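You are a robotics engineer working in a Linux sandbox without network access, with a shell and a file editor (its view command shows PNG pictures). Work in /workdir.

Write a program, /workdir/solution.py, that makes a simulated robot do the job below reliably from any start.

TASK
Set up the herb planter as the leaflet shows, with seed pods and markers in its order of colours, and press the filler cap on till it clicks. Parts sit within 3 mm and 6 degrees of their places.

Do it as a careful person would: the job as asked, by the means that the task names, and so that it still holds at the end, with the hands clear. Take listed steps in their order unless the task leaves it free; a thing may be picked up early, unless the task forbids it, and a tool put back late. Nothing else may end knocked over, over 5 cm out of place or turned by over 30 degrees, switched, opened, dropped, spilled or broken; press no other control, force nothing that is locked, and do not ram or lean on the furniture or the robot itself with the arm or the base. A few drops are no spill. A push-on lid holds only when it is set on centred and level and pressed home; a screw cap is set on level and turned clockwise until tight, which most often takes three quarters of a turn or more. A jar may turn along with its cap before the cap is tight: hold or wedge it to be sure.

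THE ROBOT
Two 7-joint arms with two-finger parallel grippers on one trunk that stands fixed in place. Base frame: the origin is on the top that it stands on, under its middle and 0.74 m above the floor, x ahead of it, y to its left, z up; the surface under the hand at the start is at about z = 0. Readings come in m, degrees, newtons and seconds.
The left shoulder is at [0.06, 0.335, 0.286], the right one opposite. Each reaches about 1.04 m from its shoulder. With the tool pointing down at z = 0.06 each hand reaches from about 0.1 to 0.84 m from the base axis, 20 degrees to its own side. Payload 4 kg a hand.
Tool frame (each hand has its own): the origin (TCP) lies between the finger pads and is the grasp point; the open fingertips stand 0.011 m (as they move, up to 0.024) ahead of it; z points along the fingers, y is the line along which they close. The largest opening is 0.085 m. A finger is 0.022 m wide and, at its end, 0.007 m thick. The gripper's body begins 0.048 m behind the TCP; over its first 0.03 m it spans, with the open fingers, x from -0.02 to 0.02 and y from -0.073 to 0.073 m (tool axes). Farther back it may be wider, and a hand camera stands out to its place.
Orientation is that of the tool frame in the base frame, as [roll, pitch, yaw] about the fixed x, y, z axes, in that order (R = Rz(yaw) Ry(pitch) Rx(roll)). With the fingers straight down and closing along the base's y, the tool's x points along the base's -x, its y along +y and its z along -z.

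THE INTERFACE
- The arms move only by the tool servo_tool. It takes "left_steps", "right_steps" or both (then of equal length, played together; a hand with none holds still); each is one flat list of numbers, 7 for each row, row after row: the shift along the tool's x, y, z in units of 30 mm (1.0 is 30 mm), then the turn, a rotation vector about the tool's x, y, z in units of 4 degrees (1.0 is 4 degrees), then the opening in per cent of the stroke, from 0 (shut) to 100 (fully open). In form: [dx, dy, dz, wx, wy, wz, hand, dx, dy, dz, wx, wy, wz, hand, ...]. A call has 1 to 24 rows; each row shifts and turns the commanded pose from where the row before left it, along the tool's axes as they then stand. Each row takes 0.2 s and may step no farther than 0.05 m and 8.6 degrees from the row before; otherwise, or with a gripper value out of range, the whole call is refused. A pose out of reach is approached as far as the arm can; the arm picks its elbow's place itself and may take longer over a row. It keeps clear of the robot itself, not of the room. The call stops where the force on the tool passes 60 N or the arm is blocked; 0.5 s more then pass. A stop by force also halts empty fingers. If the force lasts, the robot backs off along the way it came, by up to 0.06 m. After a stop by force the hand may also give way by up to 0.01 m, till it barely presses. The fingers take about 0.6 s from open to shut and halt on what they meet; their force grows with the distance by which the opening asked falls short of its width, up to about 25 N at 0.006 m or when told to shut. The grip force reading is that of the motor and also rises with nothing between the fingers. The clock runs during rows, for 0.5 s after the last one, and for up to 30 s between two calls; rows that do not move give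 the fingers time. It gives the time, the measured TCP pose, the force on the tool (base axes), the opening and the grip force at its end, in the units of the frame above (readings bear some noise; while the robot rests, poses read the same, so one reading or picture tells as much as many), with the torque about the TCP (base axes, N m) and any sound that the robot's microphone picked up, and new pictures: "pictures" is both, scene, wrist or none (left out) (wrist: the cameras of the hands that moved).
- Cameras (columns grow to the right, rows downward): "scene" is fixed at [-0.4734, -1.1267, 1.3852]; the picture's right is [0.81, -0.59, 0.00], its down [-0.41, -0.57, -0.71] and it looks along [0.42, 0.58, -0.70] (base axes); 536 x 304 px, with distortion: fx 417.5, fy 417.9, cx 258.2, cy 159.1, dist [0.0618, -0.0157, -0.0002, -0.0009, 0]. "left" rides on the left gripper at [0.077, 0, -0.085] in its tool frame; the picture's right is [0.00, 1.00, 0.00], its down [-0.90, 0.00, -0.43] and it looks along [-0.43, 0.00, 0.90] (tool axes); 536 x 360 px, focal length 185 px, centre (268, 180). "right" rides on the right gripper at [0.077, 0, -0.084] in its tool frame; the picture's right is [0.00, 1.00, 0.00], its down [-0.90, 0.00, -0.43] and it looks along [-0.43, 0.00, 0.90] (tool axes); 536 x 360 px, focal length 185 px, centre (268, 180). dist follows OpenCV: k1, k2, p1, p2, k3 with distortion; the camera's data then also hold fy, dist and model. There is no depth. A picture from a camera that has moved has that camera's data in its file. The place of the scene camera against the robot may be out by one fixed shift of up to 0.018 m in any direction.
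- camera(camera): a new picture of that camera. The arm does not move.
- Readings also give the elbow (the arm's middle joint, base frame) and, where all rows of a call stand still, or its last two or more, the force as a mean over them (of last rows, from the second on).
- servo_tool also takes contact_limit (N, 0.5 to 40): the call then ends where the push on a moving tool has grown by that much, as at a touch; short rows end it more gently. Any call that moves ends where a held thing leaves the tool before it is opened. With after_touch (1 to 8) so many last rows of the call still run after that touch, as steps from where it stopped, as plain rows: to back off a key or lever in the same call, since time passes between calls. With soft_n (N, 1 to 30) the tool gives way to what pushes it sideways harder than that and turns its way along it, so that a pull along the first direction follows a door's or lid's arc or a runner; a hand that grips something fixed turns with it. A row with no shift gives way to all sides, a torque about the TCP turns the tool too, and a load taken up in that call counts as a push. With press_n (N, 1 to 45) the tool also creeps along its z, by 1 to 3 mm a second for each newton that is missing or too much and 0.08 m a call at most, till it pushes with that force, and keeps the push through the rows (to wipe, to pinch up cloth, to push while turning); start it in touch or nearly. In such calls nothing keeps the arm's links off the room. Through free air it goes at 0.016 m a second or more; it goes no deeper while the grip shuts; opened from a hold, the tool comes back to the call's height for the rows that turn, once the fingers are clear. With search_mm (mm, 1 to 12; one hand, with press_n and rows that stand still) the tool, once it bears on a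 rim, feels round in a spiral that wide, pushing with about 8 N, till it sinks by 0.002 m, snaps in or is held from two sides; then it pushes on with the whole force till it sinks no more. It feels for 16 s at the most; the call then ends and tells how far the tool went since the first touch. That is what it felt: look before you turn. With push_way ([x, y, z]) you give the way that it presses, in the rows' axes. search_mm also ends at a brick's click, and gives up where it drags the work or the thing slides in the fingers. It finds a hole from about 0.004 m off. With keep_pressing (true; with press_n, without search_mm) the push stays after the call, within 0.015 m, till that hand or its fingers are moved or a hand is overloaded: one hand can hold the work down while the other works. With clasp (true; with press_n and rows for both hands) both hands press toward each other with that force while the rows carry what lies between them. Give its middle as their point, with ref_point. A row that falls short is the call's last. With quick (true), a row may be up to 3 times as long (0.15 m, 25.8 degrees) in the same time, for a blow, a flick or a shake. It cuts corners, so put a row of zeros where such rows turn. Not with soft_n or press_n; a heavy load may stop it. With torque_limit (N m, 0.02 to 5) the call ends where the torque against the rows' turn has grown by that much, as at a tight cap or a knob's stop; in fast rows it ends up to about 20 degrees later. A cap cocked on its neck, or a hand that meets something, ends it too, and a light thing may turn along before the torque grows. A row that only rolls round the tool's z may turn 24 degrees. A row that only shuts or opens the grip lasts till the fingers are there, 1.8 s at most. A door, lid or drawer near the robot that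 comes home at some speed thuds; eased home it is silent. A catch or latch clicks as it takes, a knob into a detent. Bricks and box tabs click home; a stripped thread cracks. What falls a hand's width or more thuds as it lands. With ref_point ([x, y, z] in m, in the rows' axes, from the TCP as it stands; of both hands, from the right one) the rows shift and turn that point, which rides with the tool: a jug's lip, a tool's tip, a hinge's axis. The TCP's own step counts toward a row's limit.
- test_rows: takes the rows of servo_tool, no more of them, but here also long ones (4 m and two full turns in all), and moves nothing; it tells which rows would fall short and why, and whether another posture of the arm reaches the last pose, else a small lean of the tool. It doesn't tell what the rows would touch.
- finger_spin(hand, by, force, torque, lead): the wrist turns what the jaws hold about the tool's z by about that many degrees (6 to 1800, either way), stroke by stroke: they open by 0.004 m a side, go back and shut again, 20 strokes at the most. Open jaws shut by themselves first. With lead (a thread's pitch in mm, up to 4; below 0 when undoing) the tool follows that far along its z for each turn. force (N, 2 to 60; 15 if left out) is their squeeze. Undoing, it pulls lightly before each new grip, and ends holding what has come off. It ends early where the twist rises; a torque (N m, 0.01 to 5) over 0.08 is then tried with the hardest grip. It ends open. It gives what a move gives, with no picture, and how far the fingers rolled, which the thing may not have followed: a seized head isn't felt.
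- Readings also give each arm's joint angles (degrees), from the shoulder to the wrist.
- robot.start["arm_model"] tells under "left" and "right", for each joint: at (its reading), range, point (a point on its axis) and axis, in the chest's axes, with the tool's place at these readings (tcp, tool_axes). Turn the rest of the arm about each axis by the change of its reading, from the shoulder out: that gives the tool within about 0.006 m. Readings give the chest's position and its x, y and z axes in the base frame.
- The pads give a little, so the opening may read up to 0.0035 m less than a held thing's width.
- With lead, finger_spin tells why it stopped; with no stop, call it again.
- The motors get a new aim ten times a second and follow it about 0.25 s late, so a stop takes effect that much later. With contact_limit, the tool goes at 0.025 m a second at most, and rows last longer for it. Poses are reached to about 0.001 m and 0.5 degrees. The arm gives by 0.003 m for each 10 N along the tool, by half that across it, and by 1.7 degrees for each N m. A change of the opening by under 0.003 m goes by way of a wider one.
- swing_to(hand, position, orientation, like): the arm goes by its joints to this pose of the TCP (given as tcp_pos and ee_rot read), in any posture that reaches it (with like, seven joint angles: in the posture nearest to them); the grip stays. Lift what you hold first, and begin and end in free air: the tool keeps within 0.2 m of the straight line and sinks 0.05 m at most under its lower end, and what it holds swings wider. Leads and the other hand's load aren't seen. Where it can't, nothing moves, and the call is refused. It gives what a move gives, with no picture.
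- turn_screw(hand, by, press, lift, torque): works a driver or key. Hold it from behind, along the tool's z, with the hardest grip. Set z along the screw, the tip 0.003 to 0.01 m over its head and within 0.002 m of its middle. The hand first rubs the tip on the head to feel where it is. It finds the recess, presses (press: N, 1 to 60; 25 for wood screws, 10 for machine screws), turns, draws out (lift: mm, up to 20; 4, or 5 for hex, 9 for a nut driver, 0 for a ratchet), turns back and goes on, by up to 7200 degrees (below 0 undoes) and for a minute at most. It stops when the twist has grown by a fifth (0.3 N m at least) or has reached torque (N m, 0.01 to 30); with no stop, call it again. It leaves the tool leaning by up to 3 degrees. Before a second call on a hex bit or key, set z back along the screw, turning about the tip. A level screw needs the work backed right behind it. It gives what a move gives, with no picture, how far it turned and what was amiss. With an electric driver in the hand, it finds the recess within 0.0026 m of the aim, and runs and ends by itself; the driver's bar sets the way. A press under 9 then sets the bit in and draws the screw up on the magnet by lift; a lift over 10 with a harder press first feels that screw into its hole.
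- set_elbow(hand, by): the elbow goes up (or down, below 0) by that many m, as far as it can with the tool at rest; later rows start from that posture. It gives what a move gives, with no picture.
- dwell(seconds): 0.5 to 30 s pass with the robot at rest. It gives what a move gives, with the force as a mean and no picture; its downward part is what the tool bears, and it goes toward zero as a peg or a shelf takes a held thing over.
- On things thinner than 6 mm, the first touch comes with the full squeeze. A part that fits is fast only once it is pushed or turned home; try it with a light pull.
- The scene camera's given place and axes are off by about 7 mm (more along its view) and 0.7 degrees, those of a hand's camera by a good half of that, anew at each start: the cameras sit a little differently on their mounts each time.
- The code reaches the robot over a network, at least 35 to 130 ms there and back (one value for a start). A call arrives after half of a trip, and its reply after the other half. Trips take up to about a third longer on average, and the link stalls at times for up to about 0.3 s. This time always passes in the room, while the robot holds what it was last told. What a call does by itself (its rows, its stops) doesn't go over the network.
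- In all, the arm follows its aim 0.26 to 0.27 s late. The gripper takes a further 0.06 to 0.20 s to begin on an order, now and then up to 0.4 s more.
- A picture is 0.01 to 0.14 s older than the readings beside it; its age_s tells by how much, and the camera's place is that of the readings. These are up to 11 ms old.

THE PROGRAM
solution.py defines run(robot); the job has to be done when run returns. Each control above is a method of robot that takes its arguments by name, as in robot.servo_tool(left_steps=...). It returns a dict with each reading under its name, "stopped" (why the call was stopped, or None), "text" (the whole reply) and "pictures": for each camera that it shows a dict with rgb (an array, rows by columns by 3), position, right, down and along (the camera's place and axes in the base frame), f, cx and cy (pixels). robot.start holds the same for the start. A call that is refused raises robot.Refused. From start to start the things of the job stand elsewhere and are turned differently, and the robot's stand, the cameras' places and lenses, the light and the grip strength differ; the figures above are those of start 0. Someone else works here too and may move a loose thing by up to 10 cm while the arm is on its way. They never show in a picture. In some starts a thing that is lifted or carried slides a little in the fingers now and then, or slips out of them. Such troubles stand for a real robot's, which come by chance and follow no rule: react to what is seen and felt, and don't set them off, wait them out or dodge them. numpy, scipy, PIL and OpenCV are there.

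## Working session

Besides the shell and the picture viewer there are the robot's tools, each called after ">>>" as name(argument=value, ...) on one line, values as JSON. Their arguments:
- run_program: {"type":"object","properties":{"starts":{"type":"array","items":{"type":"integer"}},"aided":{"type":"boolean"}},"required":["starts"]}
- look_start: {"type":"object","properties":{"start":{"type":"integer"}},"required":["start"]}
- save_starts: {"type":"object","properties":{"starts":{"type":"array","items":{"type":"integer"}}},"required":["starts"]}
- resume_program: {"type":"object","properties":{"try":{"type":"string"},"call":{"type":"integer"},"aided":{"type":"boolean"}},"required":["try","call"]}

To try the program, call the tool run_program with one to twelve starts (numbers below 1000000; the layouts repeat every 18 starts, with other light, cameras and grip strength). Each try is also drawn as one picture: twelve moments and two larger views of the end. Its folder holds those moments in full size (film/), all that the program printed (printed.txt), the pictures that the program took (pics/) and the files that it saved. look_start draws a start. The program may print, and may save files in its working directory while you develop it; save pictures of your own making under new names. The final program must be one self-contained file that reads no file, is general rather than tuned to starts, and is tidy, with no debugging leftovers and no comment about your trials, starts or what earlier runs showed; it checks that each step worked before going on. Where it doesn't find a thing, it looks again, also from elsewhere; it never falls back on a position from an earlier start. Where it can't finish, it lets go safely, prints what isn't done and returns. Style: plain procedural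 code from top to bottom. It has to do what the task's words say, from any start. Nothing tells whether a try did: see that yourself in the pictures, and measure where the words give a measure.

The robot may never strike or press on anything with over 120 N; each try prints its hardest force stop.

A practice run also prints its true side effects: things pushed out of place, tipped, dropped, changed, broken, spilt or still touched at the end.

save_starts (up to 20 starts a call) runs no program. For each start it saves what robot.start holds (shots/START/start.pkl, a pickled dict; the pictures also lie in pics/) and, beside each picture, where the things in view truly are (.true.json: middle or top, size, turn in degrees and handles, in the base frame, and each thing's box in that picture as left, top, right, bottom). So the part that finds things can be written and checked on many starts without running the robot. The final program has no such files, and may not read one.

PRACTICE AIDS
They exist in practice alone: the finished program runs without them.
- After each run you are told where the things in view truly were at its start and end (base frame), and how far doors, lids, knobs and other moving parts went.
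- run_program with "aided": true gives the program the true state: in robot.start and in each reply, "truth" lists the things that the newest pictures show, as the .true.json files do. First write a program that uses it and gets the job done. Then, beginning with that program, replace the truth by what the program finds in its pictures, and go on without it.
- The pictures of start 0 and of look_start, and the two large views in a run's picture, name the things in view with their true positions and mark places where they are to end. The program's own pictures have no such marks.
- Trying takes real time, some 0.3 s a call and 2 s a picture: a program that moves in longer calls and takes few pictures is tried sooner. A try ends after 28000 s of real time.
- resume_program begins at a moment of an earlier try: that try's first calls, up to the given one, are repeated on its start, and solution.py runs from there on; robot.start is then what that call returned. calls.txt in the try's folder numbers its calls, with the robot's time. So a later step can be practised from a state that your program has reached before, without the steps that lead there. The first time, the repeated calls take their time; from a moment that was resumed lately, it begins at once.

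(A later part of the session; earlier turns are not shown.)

View /workdir/tmp/m.png

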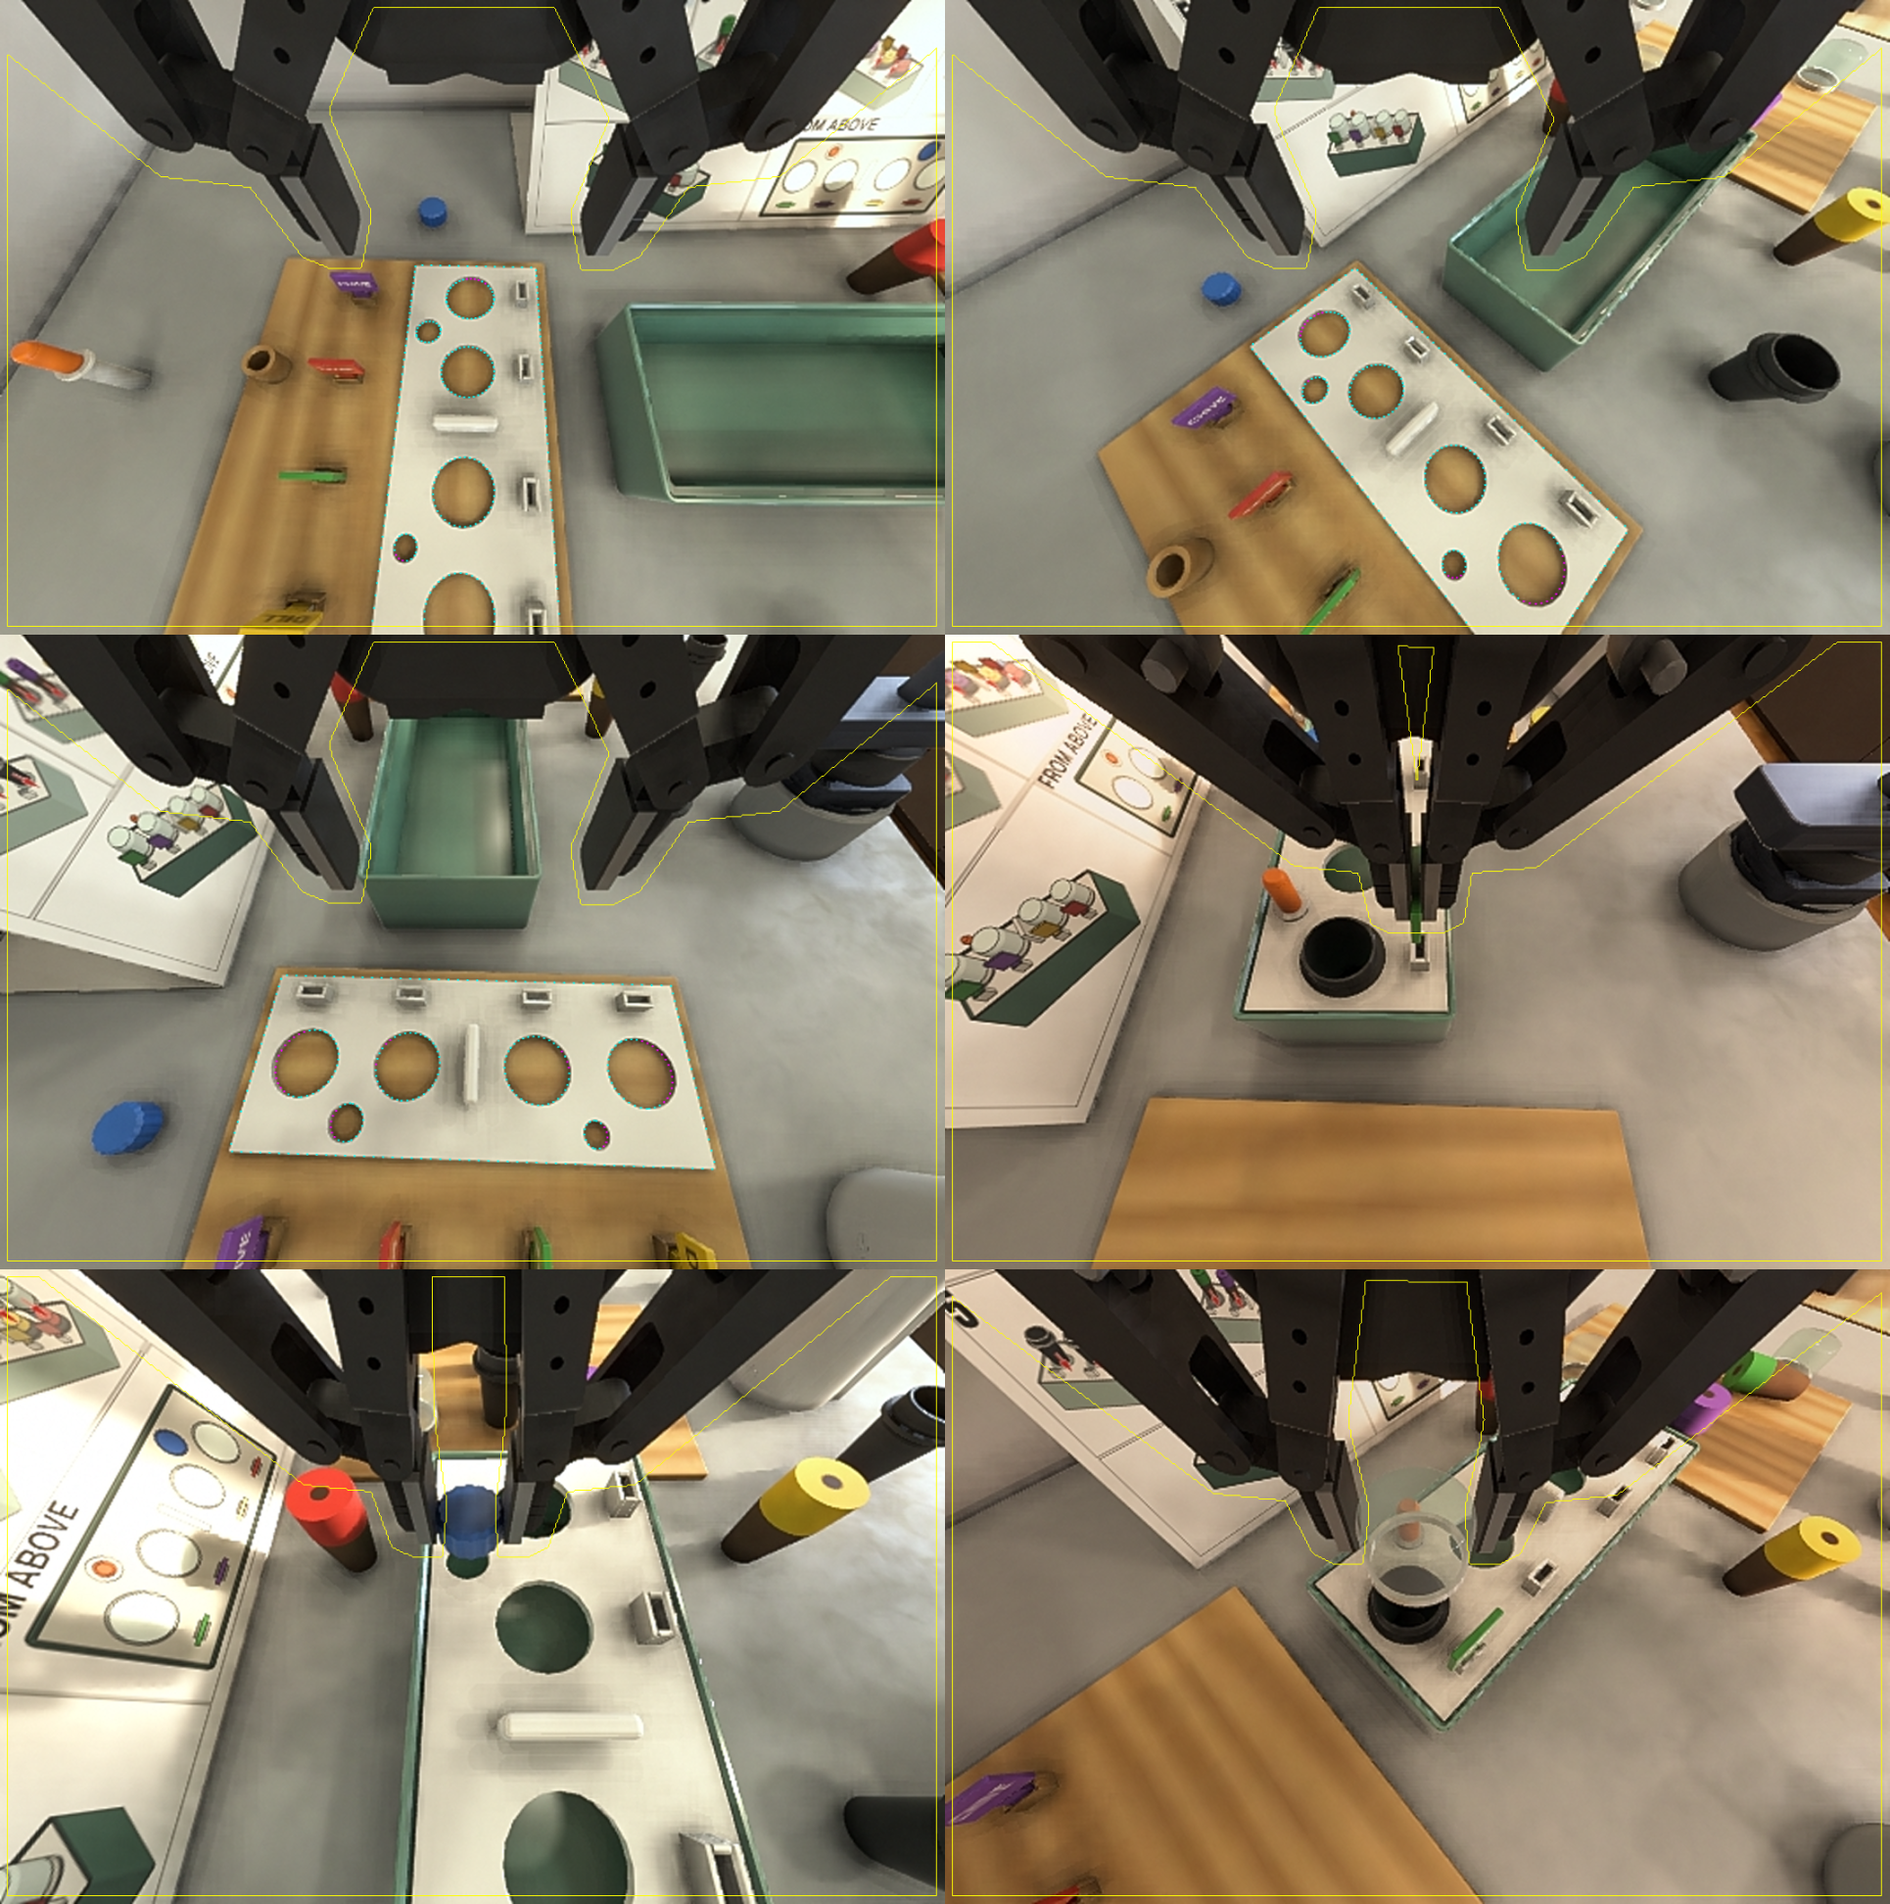

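```bash
cd /workdir; ls; ls src; wc -l src/*.py
```

```text
ba0.py
ba1.py
crops.py
dv.py
lib0.py
lib1.py
mont.py
pics
runs
shots
sim0.py
solution.py
src
start0
sv.py
t1.py
tmp
v0.py
a_geometry.py
b_parts.py
c_arm.py
d_vision.py
dev.py
m0.py
t_phys.py
t_survey.py
   75 src/a_geometry.py
   71 src/b_parts.py
  300 src/c_arm.py
  197 src/d_vision.py
    9 src/dev.py
   83 src/m0.py
   50 src/t_phys.py
   24 src/t_survey.py
  809 total
```

```bash
cd /workdir; cat src/a_geometry.py src/dev.py src/b_parts.py
```

```text
"""Sets up the herb planter: deck, filler cap, float gauge, cups, seed pods, markers, domes."""
import itertools

import cv2
import numpy as np
from scipy import ndimage
from scipy.optimize import least_squares
from scipy.spatial.transform import Rotation

UP = np.array([0.0, 0.0, 1.0])
HANDS = ('left', 'right')
OPEN = 0.085


# ---------------------------------------------------------------- geometry

def unit(v):
    return v / np.maximum(np.linalg.norm(v, axis=-1, keepdims=True), 1e-9)


def dot(a, b):
    return (a * b).sum(-1)


def angle(a, b):
    return np.degrees(np.arccos(np.clip(dot(unit(a), unit(b)), -1, 1)))


def turn(axis, degrees):
    """Rotation matrix (or a stack of them) about an axis."""
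    vector = np.asarray(degrees, float)[..., None] * np.asarray(axis, float)
    return Rotation.from_rotvec(vector.reshape(-1, 3), degrees=True).as_matrix().reshape(vector.shape + (3,))


def pointing_down(yaw, lean=0.0):
    """Tool axes with the fingers down; a lean swings them away from the camera's side."""
    return turn(UP, yaw) @ np.diag([-1.0, 1.0, -1.0]) @ turn([0, 1, 0], -np.asarray(lean))


def piece(z0, z1, r0=0.0, r1=None, half=(0, 0), at=(0, 0), tone=None):
    """A convex piece, given in mm: a rectangle widened by radius r0 at height z0 and by r1 at z1."""
    r1 = r0 if r1 is None else r1
    a = (np.arange(32) + 0.5) * np.pi / 16
    out = np.c_[np.cos(a), np.sin(a)]
    rings = [np.c_[at + np.sign(out) * half + r * out * 1.003, np.full(32, z)] for z, r in ((z0, r0), (z1, r1))]
    return dict(rings=np.array(rings) / 1000, centre=np.r_[at, (z0 + z1) / 2] / 1000,
                half=np.r_[half, (z1 - z0) / 2] / 1000, radius=max(r0, r1) / 1000, tone=tone)


def rod(a, b, radius):
    """A solid (centre, axes, half sizes, radius) round the line from a to b."""
    z = unit(b - a)
    x = unit(np.cross(z, [0.6, 0.8, 0.0]))
    return (a + b) / 2, np.c_[x, np.cross(z, x), z], np.array([0, 0, np.linalg.norm(b - a) / 2]), radius


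def half_space(point, inward):
    """A solid that fills all behind a plane."""
    return rod(np.asarray(point, float), point - 2.0 * np.asarray(inward), 3.0)


def distance(solids, points, far=0.1):
    """Distance from each point to the nearest solid, below zero inside; at most `far`."""
    flat = points.reshape(-1, 3).astype(np.float32)
    best = np.full(len(flat), far, np.float32)
    for centre, axes, half, radius in solids:
        q = np.abs(flat @ np.float32(axes) - np.float32(centre @ axes)) - np.float32(half)
        near = np.flatnonzero((q[:, 0] < radius + far) & (q[:, 1] < radius + far) & (q[:, 2] < far))
        x, y, z = q[near].T
        side = np.hypot(np.maximum(x, 0), np.maximum(y, 0)) + np.minimum(np.maximum(x, y), 0) - radius
        away = np.hypot(np.maximum(side, 0), np.maximum(z, 0)) + np.minimum(np.maximum(side, z), 0)
        best[near] = np.minimum(best[near], away)
    return best.reshape(points.shape[:-1])


import pickle, time  # DEV
def log(*a):  # DEV
    print(*[np.round(x,4) if isinstance(x,(np.ndarray,float,np.floating)) else x for x in a])  # DEV
def trace(w,h,poses,options):  # DEV
    r=w['read'];p1,R1=pose(w,h);p,R=poses[-1]  # DEV
    print('   .',h[0],r['t'],'n',len(poses),'p',np.round(p1,3),'err',np.round((p1-p)*1000,1),np.round(np.degrees(Rotation.from_matrix(R.T@R1).magnitude()),1),'sw %.0f roll %.0f'%(swivel(w,h),posture(w,h,p1,R1)['roll']),'q7',r[h+'_joint angles'][6],'F',r[h+'_force'],'w',r[h+'_gripper_width'],{k:v for k,v in options.items() if k!='pictures'} or '',(r['stopped'] or '')[:90],{k:v for k,v in r.items() if not k.startswith(('left','right','chest','stopped')) and k not in('text','t','pictures','truth')} or '')  # DEV
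def dump(w,h,reply):  # DEV
    w['n']=w.get('n',0)+1  # DEV
    pickle.dump({'hand':h,'rgb':reply['pictures'][h]['rgb'],'pic':{k:v for k,v in reply['pictures'][h].items() if k!='rgb'},'r':{k:v for k,v in reply.items() if k not in('pictures','text')},'mount':w['mount'][h]},open('v%03d.pkl'%w['n'],'wb'))  # DEV
# ---------------------------------------------------------------- the parts

COLOURS = ('green', 'purple', 'yellow', 'red')
COLUMNS = (-108, -42, 42, 108)
DECK_TOP, LEDGE = 4.4, 60.4

# Each part is a few convex pieces round its z axis, from its foot up; 'own' is a pod's or marker's colour.
SHAPES = {
    'tank': [piece(0, 65, 4, half=(141, 55.5), tone='tank')],
    'deck': [piece(0, DECK_TOP, half=(140, 55), tone='white'), piece(DECK_TOP, 33, half=(4, 20))]
    + [piece(DECK_TOP, 16, half=(10, 5), at=(x, -39)) for x in COLUMNS],
    'cap': [piece(6, 21, 13.8, tone='blue'), piece(0, 6, 10, tone='blue')],
    'gauge': [piece(52.5, 79, 7, tone='orange'), piece(79, 81, 7, 5, tone='orange'),
              piece(50, 52.5, 11, tone='white'), piece(0, 50, 6.5, 7, tone='white')],
    'cup': [piece(0, 46, 14, 19.5, tone='black'), piece(46, 49, 24.5, tone='black'), piece(49, 59, 20, tone='black')],
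    'pod': [piece(48, 68, 17.5, tone='own'), piece(42, 48, 16.5, tone='own'), piece(0, 42, 12, 16, tone='brown')],
    'marker': [piece(22, 43, half=(16, 2), tone='own'), piece(0, 22, half=(7, 2))],
    'dome': [piece(0, 4, 24, tone='white'), piece(4, 34, 24, tone='clear'), piece(34, 40, 24, 19, tone='clear')],
}
# Round holes through the first piece: x, y and radius.
HOLES = {'deck': [(x, 4, 21.2) for x in COLUMNS] + [(-75, 40, 7.55), (75, 38, 10.5)], 'dome': [(0, 0, 21.5)]}
# The tilt at which a part comes to lie when it has fallen over.
LYING = dict(cap=90, gauge=85.5, cup=78, pod=83, marker=90, dome=90)
# Heights that loose parts stand on: the table and the boards on it.
FLOORS = (0.0, 0.008)


def new_thing(kind, p, R, colour=None):
    return dict(kind=kind, colour=colour, p=np.array(p, float), R=np.array(R, float))


def name(thing):
    return f"{thing['colour']} {thing['kind']}" if thing['colour'] else thing['kind']


def tone_of(thing, part):
    return thing['colour'] if part['tone'] == 'own' else part['tone']


def corners(kind):
    return np.concatenate([part['rings'].reshape(-1, 3) for part in SHAPES[kind]])


def to_world(thing, points):
    return thing['p'] + np.asarray(points) @ thing['R'].T


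def middle(thing):
    return to_world(thing, UP * corners(thing['kind'])[:, 2].max() / 2)


def tilt(thing):
    return float(angle(thing['R'][:, 2], UP))


def solids_of(thing):
    return [(to_world(thing, part['centre']), thing['R'], part['half'], part['radius'])
            for part in SHAPES[thing['kind']]]


def load_points(w, hand):
    """Points on the part that a hand holds, in its tool frame."""
    if hand not in w['held']:
        return None
    shift, axes = w['held'][hand]['in_hand']
    points = corners(w['held'][hand]['kind'])[::3]
    if w['held'][hand]['kind'] == 'deck':
        points = np.array(list(itertools.product(np.linspace(-0.14, 0.14, 13), np.linspace(-0.055, 0.055, 5), [0])))
    return shift + points @ axes.T
```

```bash
cd /workdir; cat src/c_arm.py
```

```text
# ---------------------------------------------------------------- the arms

ELBOW_SWIVEL = {'left': -22.0, 'right': 0.0}
TRUNK = [rod(np.zeros(3), np.array([0, 0, 0.11]), 0.055),
         (np.array([-0.02, 0, 0.09]), np.eye(3), np.array([0.06, 0.02, 0.025]), 0.02),
         rod(np.array([0, 0, 0.1]), np.array([-0.2, 0, 0.6]), 0.025)]


def begin(robot):
    """The program's state: latest readings, arm models and all that is known about the table."""
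    w = dict(robot=robot, read=robot.start, arm={}, gap={}, mount={}, views=[], things=[], room=[], held={})
    for hand in HANDS:
        model, chest = robot.start['arm_model'][hand], robot.start['chest position']
        points, tcp = np.add(model['point'], chest), np.add(model['tcp'], chest)
        w['arm'][hand] = dict(
            joints=np.array(model['at']), points=points, axes=unit(np.array(model['axis'])), tcp=tcp,
            tool=np.array(model['tool_axes']).T, shoulder=np.r_[points[0, :2], points[1, 2]],
            upper=np.linalg.norm(points[3] - points[1]), fore=np.linalg.norm(points[5] - points[3]),
            wrist=np.linalg.norm(tcp - points[5]))
        w['gap'][hand] = OPEN
        w['mount'][hand] = np.zeros(6)
    return w


def other(hand):
    return HANDS[hand == 'left']


def pose(w, hand):
    axes = Rotation.from_euler('xyz', w['read'][hand + '_ee_rot'], degrees=True).as_matrix()
    return np.array(w['read'][hand + '_tcp_pos'], float), axes


def width(w, hand):
    return w['read'][hand + '_gripper_width']


def fingertip(gap):
    """How far the fingertips stand ahead of the TCP at this opening."""
    return 0.011 + 0.05715 * (np.sqrt(1 - ((gap / 2 - 0.0057) / 0.05715) ** 2) - np.cos(0.7))


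def finger_sections(gap):
    """Cross-sections of one finger and its links: z, inner y, outer y, half width in x."""
    g, z = gap / 2, fingertip(gap)
    return np.array([[z, g, g + 0.007, 0.011], [z - 0.007, g, g + 0.0135, 0.011], [z - 0.037, g, g + 0.0135, 0.011],
                     [z - 0.043, g, g + 0.031, 0.014], [-0.072, 0.008, 0.057 + 0.4 * g, 0.02],
                     [-0.1, 0.0, 0.057 + 0.4 * g, 0.02]])


def hand_points(gap):
    """Points on the gripper and its camera in the tool frame, and the room to leave round each."""
    sections = finger_sections(gap)
    points = []
    for behind in (0, 3.5, 7, 13, 20, 28, 37, 43, 52, 64, 78, 94, 110):
        z = sections[0, 0] - behind / 1000
        inner, outer, half = (np.interp(-z, -sections[:, 0], sections[:, k]) for k in (1, 2, 3))
        for side in (-1, 1):
            points += [[x * half, side * y, z] for x in (-1, 0, 1) for y in (inner, outer)]
    points += itertools.product((-0.015, 0.015), (-0.015, 0, 0.015), (-0.068,))
    points += itertools.product((0.05, 0.07, 0.09), (-0.022, 0, 0.022), (-0.08,))
    points += itertools.product((0.1,), (-0.022, 0, 0.022), (-0.105, -0.125))
    points = np.array(points)
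    return points, np.interp(-points[:, 2], [0.0, 0.08], [0.0, 0.008])


def posture(w, hand, p, R):
    """Elbow, wrist and joint figures of the arm for tool poses (p, R), its elbow held as usual."""
    arm, z = w['arm'][hand], R[..., 2]
    wrist = p - arm['wrist'] * z
    span = np.linalg.norm(wrist - arm['shoulder'], axis=-1, keepdims=True)
    along = (wrist - arm['shoulder']) / span
    up = unit(UP - along * along[..., 2:])
    left, swivel = np.cross(up, along), np.radians(ELBOW_SWIVEL[hand])
    ahead = (arm['upper'] ** 2 - arm['fore'] ** 2 + span ** 2) / (2 * span)
    aside = np.sqrt(np.maximum(arm['upper'] ** 2 - ahead ** 2, 0))
    elbow = arm['shoulder'] + ahead * along + aside * (np.cos(swivel) * up + np.sin(swivel) * left)
    fore = unit(wrist - elbow)
    out = unit(fore - z * dot(fore, z)[..., None])
    roll = np.degrees(np.arctan2(dot(np.cross(out, R[..., 0]), z), -dot(out, R[..., 0]))) % 360
    twist = angle(np.cross(out, z), np.cross(elbow - arm['shoulder'], fore))
    return dict(wrist=wrist, elbow=elbow, span=span[..., 0], along=along, up=up, left=left, out=out,
                bend=angle(fore, z), roll=roll, twist=twist)


def ease(w, hand, p, R):
    """How far poses lie within the joints' ranges, roughly in degrees; below zero they are out of reach."""
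    g = posture(w, hand, p, R)
    return np.min([(g['span'] - 0.256) * 300, (0.718 - g['span']) * 300, g['bend'] - 20, 108 - g['bend'],
                   g['roll'] - 40, 325 - g['roll'], 120 - g['twist']], axis=0)


def arm_solids(w, hand, p, R, elbow=None):
    g = posture(w, hand, p, R)
    elbow = g['elbow'] if elbow is None else np.array(elbow)
    return [rod(w['arm'][hand]['shoulder'], elbow, 0.055), rod(elbow, g['wrist'], 0.055),
            rod(g['wrist'] - 0.05 * R[:, 2], p - 0.1 * R[:, 2], 0.05),
            (p + R @ [0.04, 0, -0.05], R, np.array([0.06, 0.07, 0.075]), 0.005)]


def column(w, hand):
    shoulder = w['arm'][hand]['shoulder']
    return rod(shoulder * [1, 1, 0], shoulder + 0.05 * UP, 0.058)


def obstacles(w, hand, but=None, other_at=None):
    """All that this hand has to keep clear of, with the other arm where it is or at `other_at`."""
    far = other(hand)
    arm = (arm_solids(w, far, *other_at) if other_at else
           arm_solids(w, far, *pose(w, far), w['read'][far + '_elbow']))
    things = [solid for thing in w['things'] if thing is not but and thing is not w['held'].get(hand)
              for solid in solids_of(thing)]
    return w['room'] + TRUNK + [column(w, far)] + arm + things


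def clearance(w, hand, p, R, gap, solids, load=None):
    """Free room round the hand, what it holds (points in the tool frame) and the arm at poses (p, R)."""
    points, margins = hand_points(gap)
    if load is not None:
        points, margins = np.vstack([points, load]), np.r_[margins, np.zeros(len(load))]
    points = np.vstack([points, np.outer(np.linspace(-0.115, -0.31, 8), UP)])
    margins = np.r_[margins, np.full(8, 0.052)]
    room = (distance(solids + [column(w, hand)], p[:, None] + points @ R.transpose(0, 2, 1), 0.08) - margins).min(1)
    g, t = posture(w, hand, p, R), np.linspace(0, 1, 7)[1:, None, None]
    links = np.concatenate([g['elbow'] * t + w['arm'][hand]['shoulder'] * (1 - t), g['elbow'] * t + g['wrist'] * (1 - t)])
    return np.minimum(room, distance(solids, links).min(0) - 0.07)


def swivel(w, hand):
    """The elbow's lean from upright, in degrees; positive to the left."""
    g = posture(w, hand, *pose(w, hand))
    elbow = w['read'][hand + '_elbow'] - w['arm'][hand]['shoulder']
    return np.degrees(np.arctan2(elbow @ g['left'], elbow @ g['up']))


def forward(arm, joints):
    """Tool position, tool axes and elbow for these joint angles."""
    R, shift = np.eye(3), np.zeros(3)
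    for i, (point, axis) in enumerate(zip(arm['points'], arm['axes'])):
        if i == 3:
            elbow = R @ point + shift
        step = turn(axis, joints[i] - arm['joints'][i])
        R, shift = R @ step, shift + R @ (point - step @ point)
    return R @ arm['tcp'] + shift, R @ arm['tool'], elbow


def tend_elbow(w, hand):
    """Keeps the right elbow up and the left one leaning inward, away from the wall beside it."""
    now, (p, R) = swivel(w, hand), pose(w, hand)
    if (-48 < now < -10) if hand == 'left' else abs(now) < 28:
        return
    elbow = posture(w, hand, p, R)['elbow']
    if hand == 'right' or now < -3:
        w['read'] = w['robot'].set_elbow(hand=hand, by=float(elbow[2] - w['read'][hand + '_elbow'][2]))
    elif p[2] > 0.16:
        start = np.array(w['read'][hand + '_joint angles'])

        def miss(joints):
            p1, R1, elbow1 = forward(w['arm'][hand], joints)
            return np.r_[p1 - p, 0.2 * Rotation.from_matrix(R.T @ R1).as_rotvec(), 0.1 * (elbow1 - elbow),
                         1e-5 * (joints - start)]
        try:
            w['read'] = w['robot'].swing_to(hand=hand, position=p.tolist(), orientation=w['read'][hand + '_ee_rot'],
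                                            like=least_squares(miss, start).x.tolist())
        except w['robot'].Refused:
            pass
    log('elbow', hand, round(now), round(swivel(w, hand)))  # DEV


# ---------------------------------------------------------------- moving

def rows_for(start, poses, gap):
    (p, R), rows = start, []
    for p1, R1 in poses:
        spin = Rotation.from_matrix(R.T @ R1).as_rotvec(degrees=True)
        rows += [*(R.T @ (p1 - p) / 0.03), *(spin / 4), 100 * min(gap / OPEN, 1)]
        p, R = p1, R1
    return [float(x) for x in rows]


def play(w, hand, poses, **options):
    """One servo call through these poses, counted from the measured pose; returns its reply."""
    rows = rows_for(pose(w, hand), poses, w['gap'][hand])
    w['read'] = w['robot'].servo_tool(**{hand + '_steps': rows}, **options)
    trace(w, hand, poses, options)  # DEV
    return w['read']


def rest(w, hand, rows=1, **options):
    return play(w, hand, [pose(w, hand)] * rows, **options)


def grip(w, hand, gap):
    w['gap'][hand] = gap
    rest(w, hand)


def is_at(w, hand, p, R):
    p1, R1 = pose(w, hand)
    return np.linalg.norm(p1 - p) < 0.012 and Rotation.from_matrix(R.T @ R1).magnitude() < np.radians(4)


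def line(start, p, R, step=0.035):
    spin = Rotation.from_matrix(start[1].T @ R).as_rotvec(degrees=True)
    count = int(max(np.linalg.norm(p - start[0]) / step, np.linalg.norm(spin) / 7)) + 1
    return [(start[0] + (p - start[0]) * t, start[1] @ turn(spin, t)) for t in np.linspace(0, 1, count + 1)[1:]]


def follow(w, hand, poses, chunk=24, **options):
    """Plays the poses in as many calls as it takes; tells whether the last one was reached."""
    for first in range(0, len(poses), chunk):
        part = poses[first:first + chunk]
        reply = play(w, hand, line(pose(w, hand), *part[0], 0.049) + part[1:], **options)
        if reply['stopped'] or not is_at(w, hand, *part[-1]):
            return False
    return True


def go(w, hand, p, R=None, step=0.035, **options):
    """A straight move."""
    start = pose(w, hand)
    return follow(w, hand, line(start, p, start[1] if R is None else R, step), 20, **options)


def settle(w, hand, p, R, within=0.0004):
    """Works off the sideways error that is left after a move."""
    for _ in range(5):
        now = pose(w, hand)[0]
        if np.linalg.norm((now - p)[:2]) < within or not go(w, hand, np.r_[p[:2], now[2]], R):
            return


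def arc(w, hand, start, goal, inward, upward):
    """Poses that swing the wrist round the shoulder from start to goal, bowed inward and upward."""
    shoulder, ends = w['arm'][hand]['shoulder'], []
    for p, R in (start, goal):
        g = posture(w, hand, p, R)
        x, y, _ = g['wrist'] - shoulder
        bearing = np.degrees(np.arctan2(y, x))
        ends.append(np.r_[bearing, np.hypot(x, y), p[2], g['roll'], turn(UP, -bearing) @ R[:, 2]])
    if np.allclose(start[0], pose(w, hand)[0]):
        last_joint = w['read'][hand + '_joint angles'][6] * (1 if hand == 'right' else -1)
        ends[0][3] += 360 * np.round((180 + last_joint - ends[0][3]) / 360)
    t = np.linspace(0, 1, 121)[:, None]
    path, bow = ends[0] + (ends[1] - ends[0]) * t, np.minimum(1, 1.3 * np.sin(np.pi * t[:, 0]))
    around = turn(UP, path[:, 0])
    z = unit(np.einsum('nij,nj->ni', around, path[:, 4:]))
    radius = np.maximum(path[:, 1] - inward * bow, np.minimum(path[:, 1], 0.27))
    p = shoulder + around[:, :, 0] * radius[:, None] + w['arm'][hand]['wrist'] * z
    p[:, 2] = path[:, 2] + upward * bow
    out, roll = posture(w, hand, p, np.stack([z] * 3, -1))['out'], np.radians(path[:, 3:4])
    x = np.cross(z, out) * np.sin(roll) - out * np.cos(roll)
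    R = np.stack([x, np.cross(z, x), z], -1)
    turned = np.degrees(Rotation.from_matrix(R[:-1].transpose(0, 2, 1) @ R[1:]).magnitude())
    rows = np.r_[0, np.cumsum(np.maximum(np.linalg.norm(np.diff(p, axis=0), axis=1) / 0.04, turned / 6.8) + 1e-6)]
    keep = np.searchsorted(rows, np.linspace(0, rows[-1], int(rows[-1]) + 2)[1:-1])
    keep = np.unique(np.r_[keep, len(p) - 1])
    return p[keep], R[keep]


def route(w, hand, p, R):
    """The roomiest short arc from here to a pose, as a list of poses; None if each one touches something."""
    start, solids, load = pose(w, hand), obstacles(w, hand), load_points(w, hand)
    gap = max(w['gap'][hand], width(w, hand))
    ends = np.array([start[0], p]), np.array([start[1], R])
    wanted = min(0.012, clearance(w, hand, *ends, gap, solids, load).min() - 0.001)
    least_ease = min(0, ease(w, hand, *ends).min()) - 6
    best = (-np.inf, None)
    for inward, upward in sorted(itertools.product((0, 0.07, -0.07, 0.15, 0.25), (0, 0.05, 0.11, 0.2)),
                                 key=lambda bow: abs(bow[0]) + bow[1]):
        ps, Rs = arc(w, hand, start, (p, R), inward, upward)
        room = min(clearance(w, hand, ps, Rs, gap, solids, load).min(),
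                   0.02 + 0.003 * (ease(w, hand, ps, Rs).min() - least_ease) * 3)
        if room > best[0]:
            best = (room, list(zip(ps, Rs)))
        if room >= wanted:
            break
    return best[1] if best[0] > min(0.002, wanted - 0.002) else None


def travel(w, hand, p, R):
    """Moves through free air to a pose; tells whether the hand got there."""
    for _ in range(3):
        tend_elbow(w, hand)
        poses = route(w, hand, p, R)
        if poses is None:
            log('no route', hand, p)  # DEV
            return False
        chunk = 7 if hand == 'left' else 20
        for first in range(0, len(poses), chunk):
            if not follow(w, hand, poses[first:first + chunk]):
                break
            tend_elbow(w, hand)
        if is_at(w, hand, p, R):
            return True
        if w['read']['stopped']:
            return False
    return False
```

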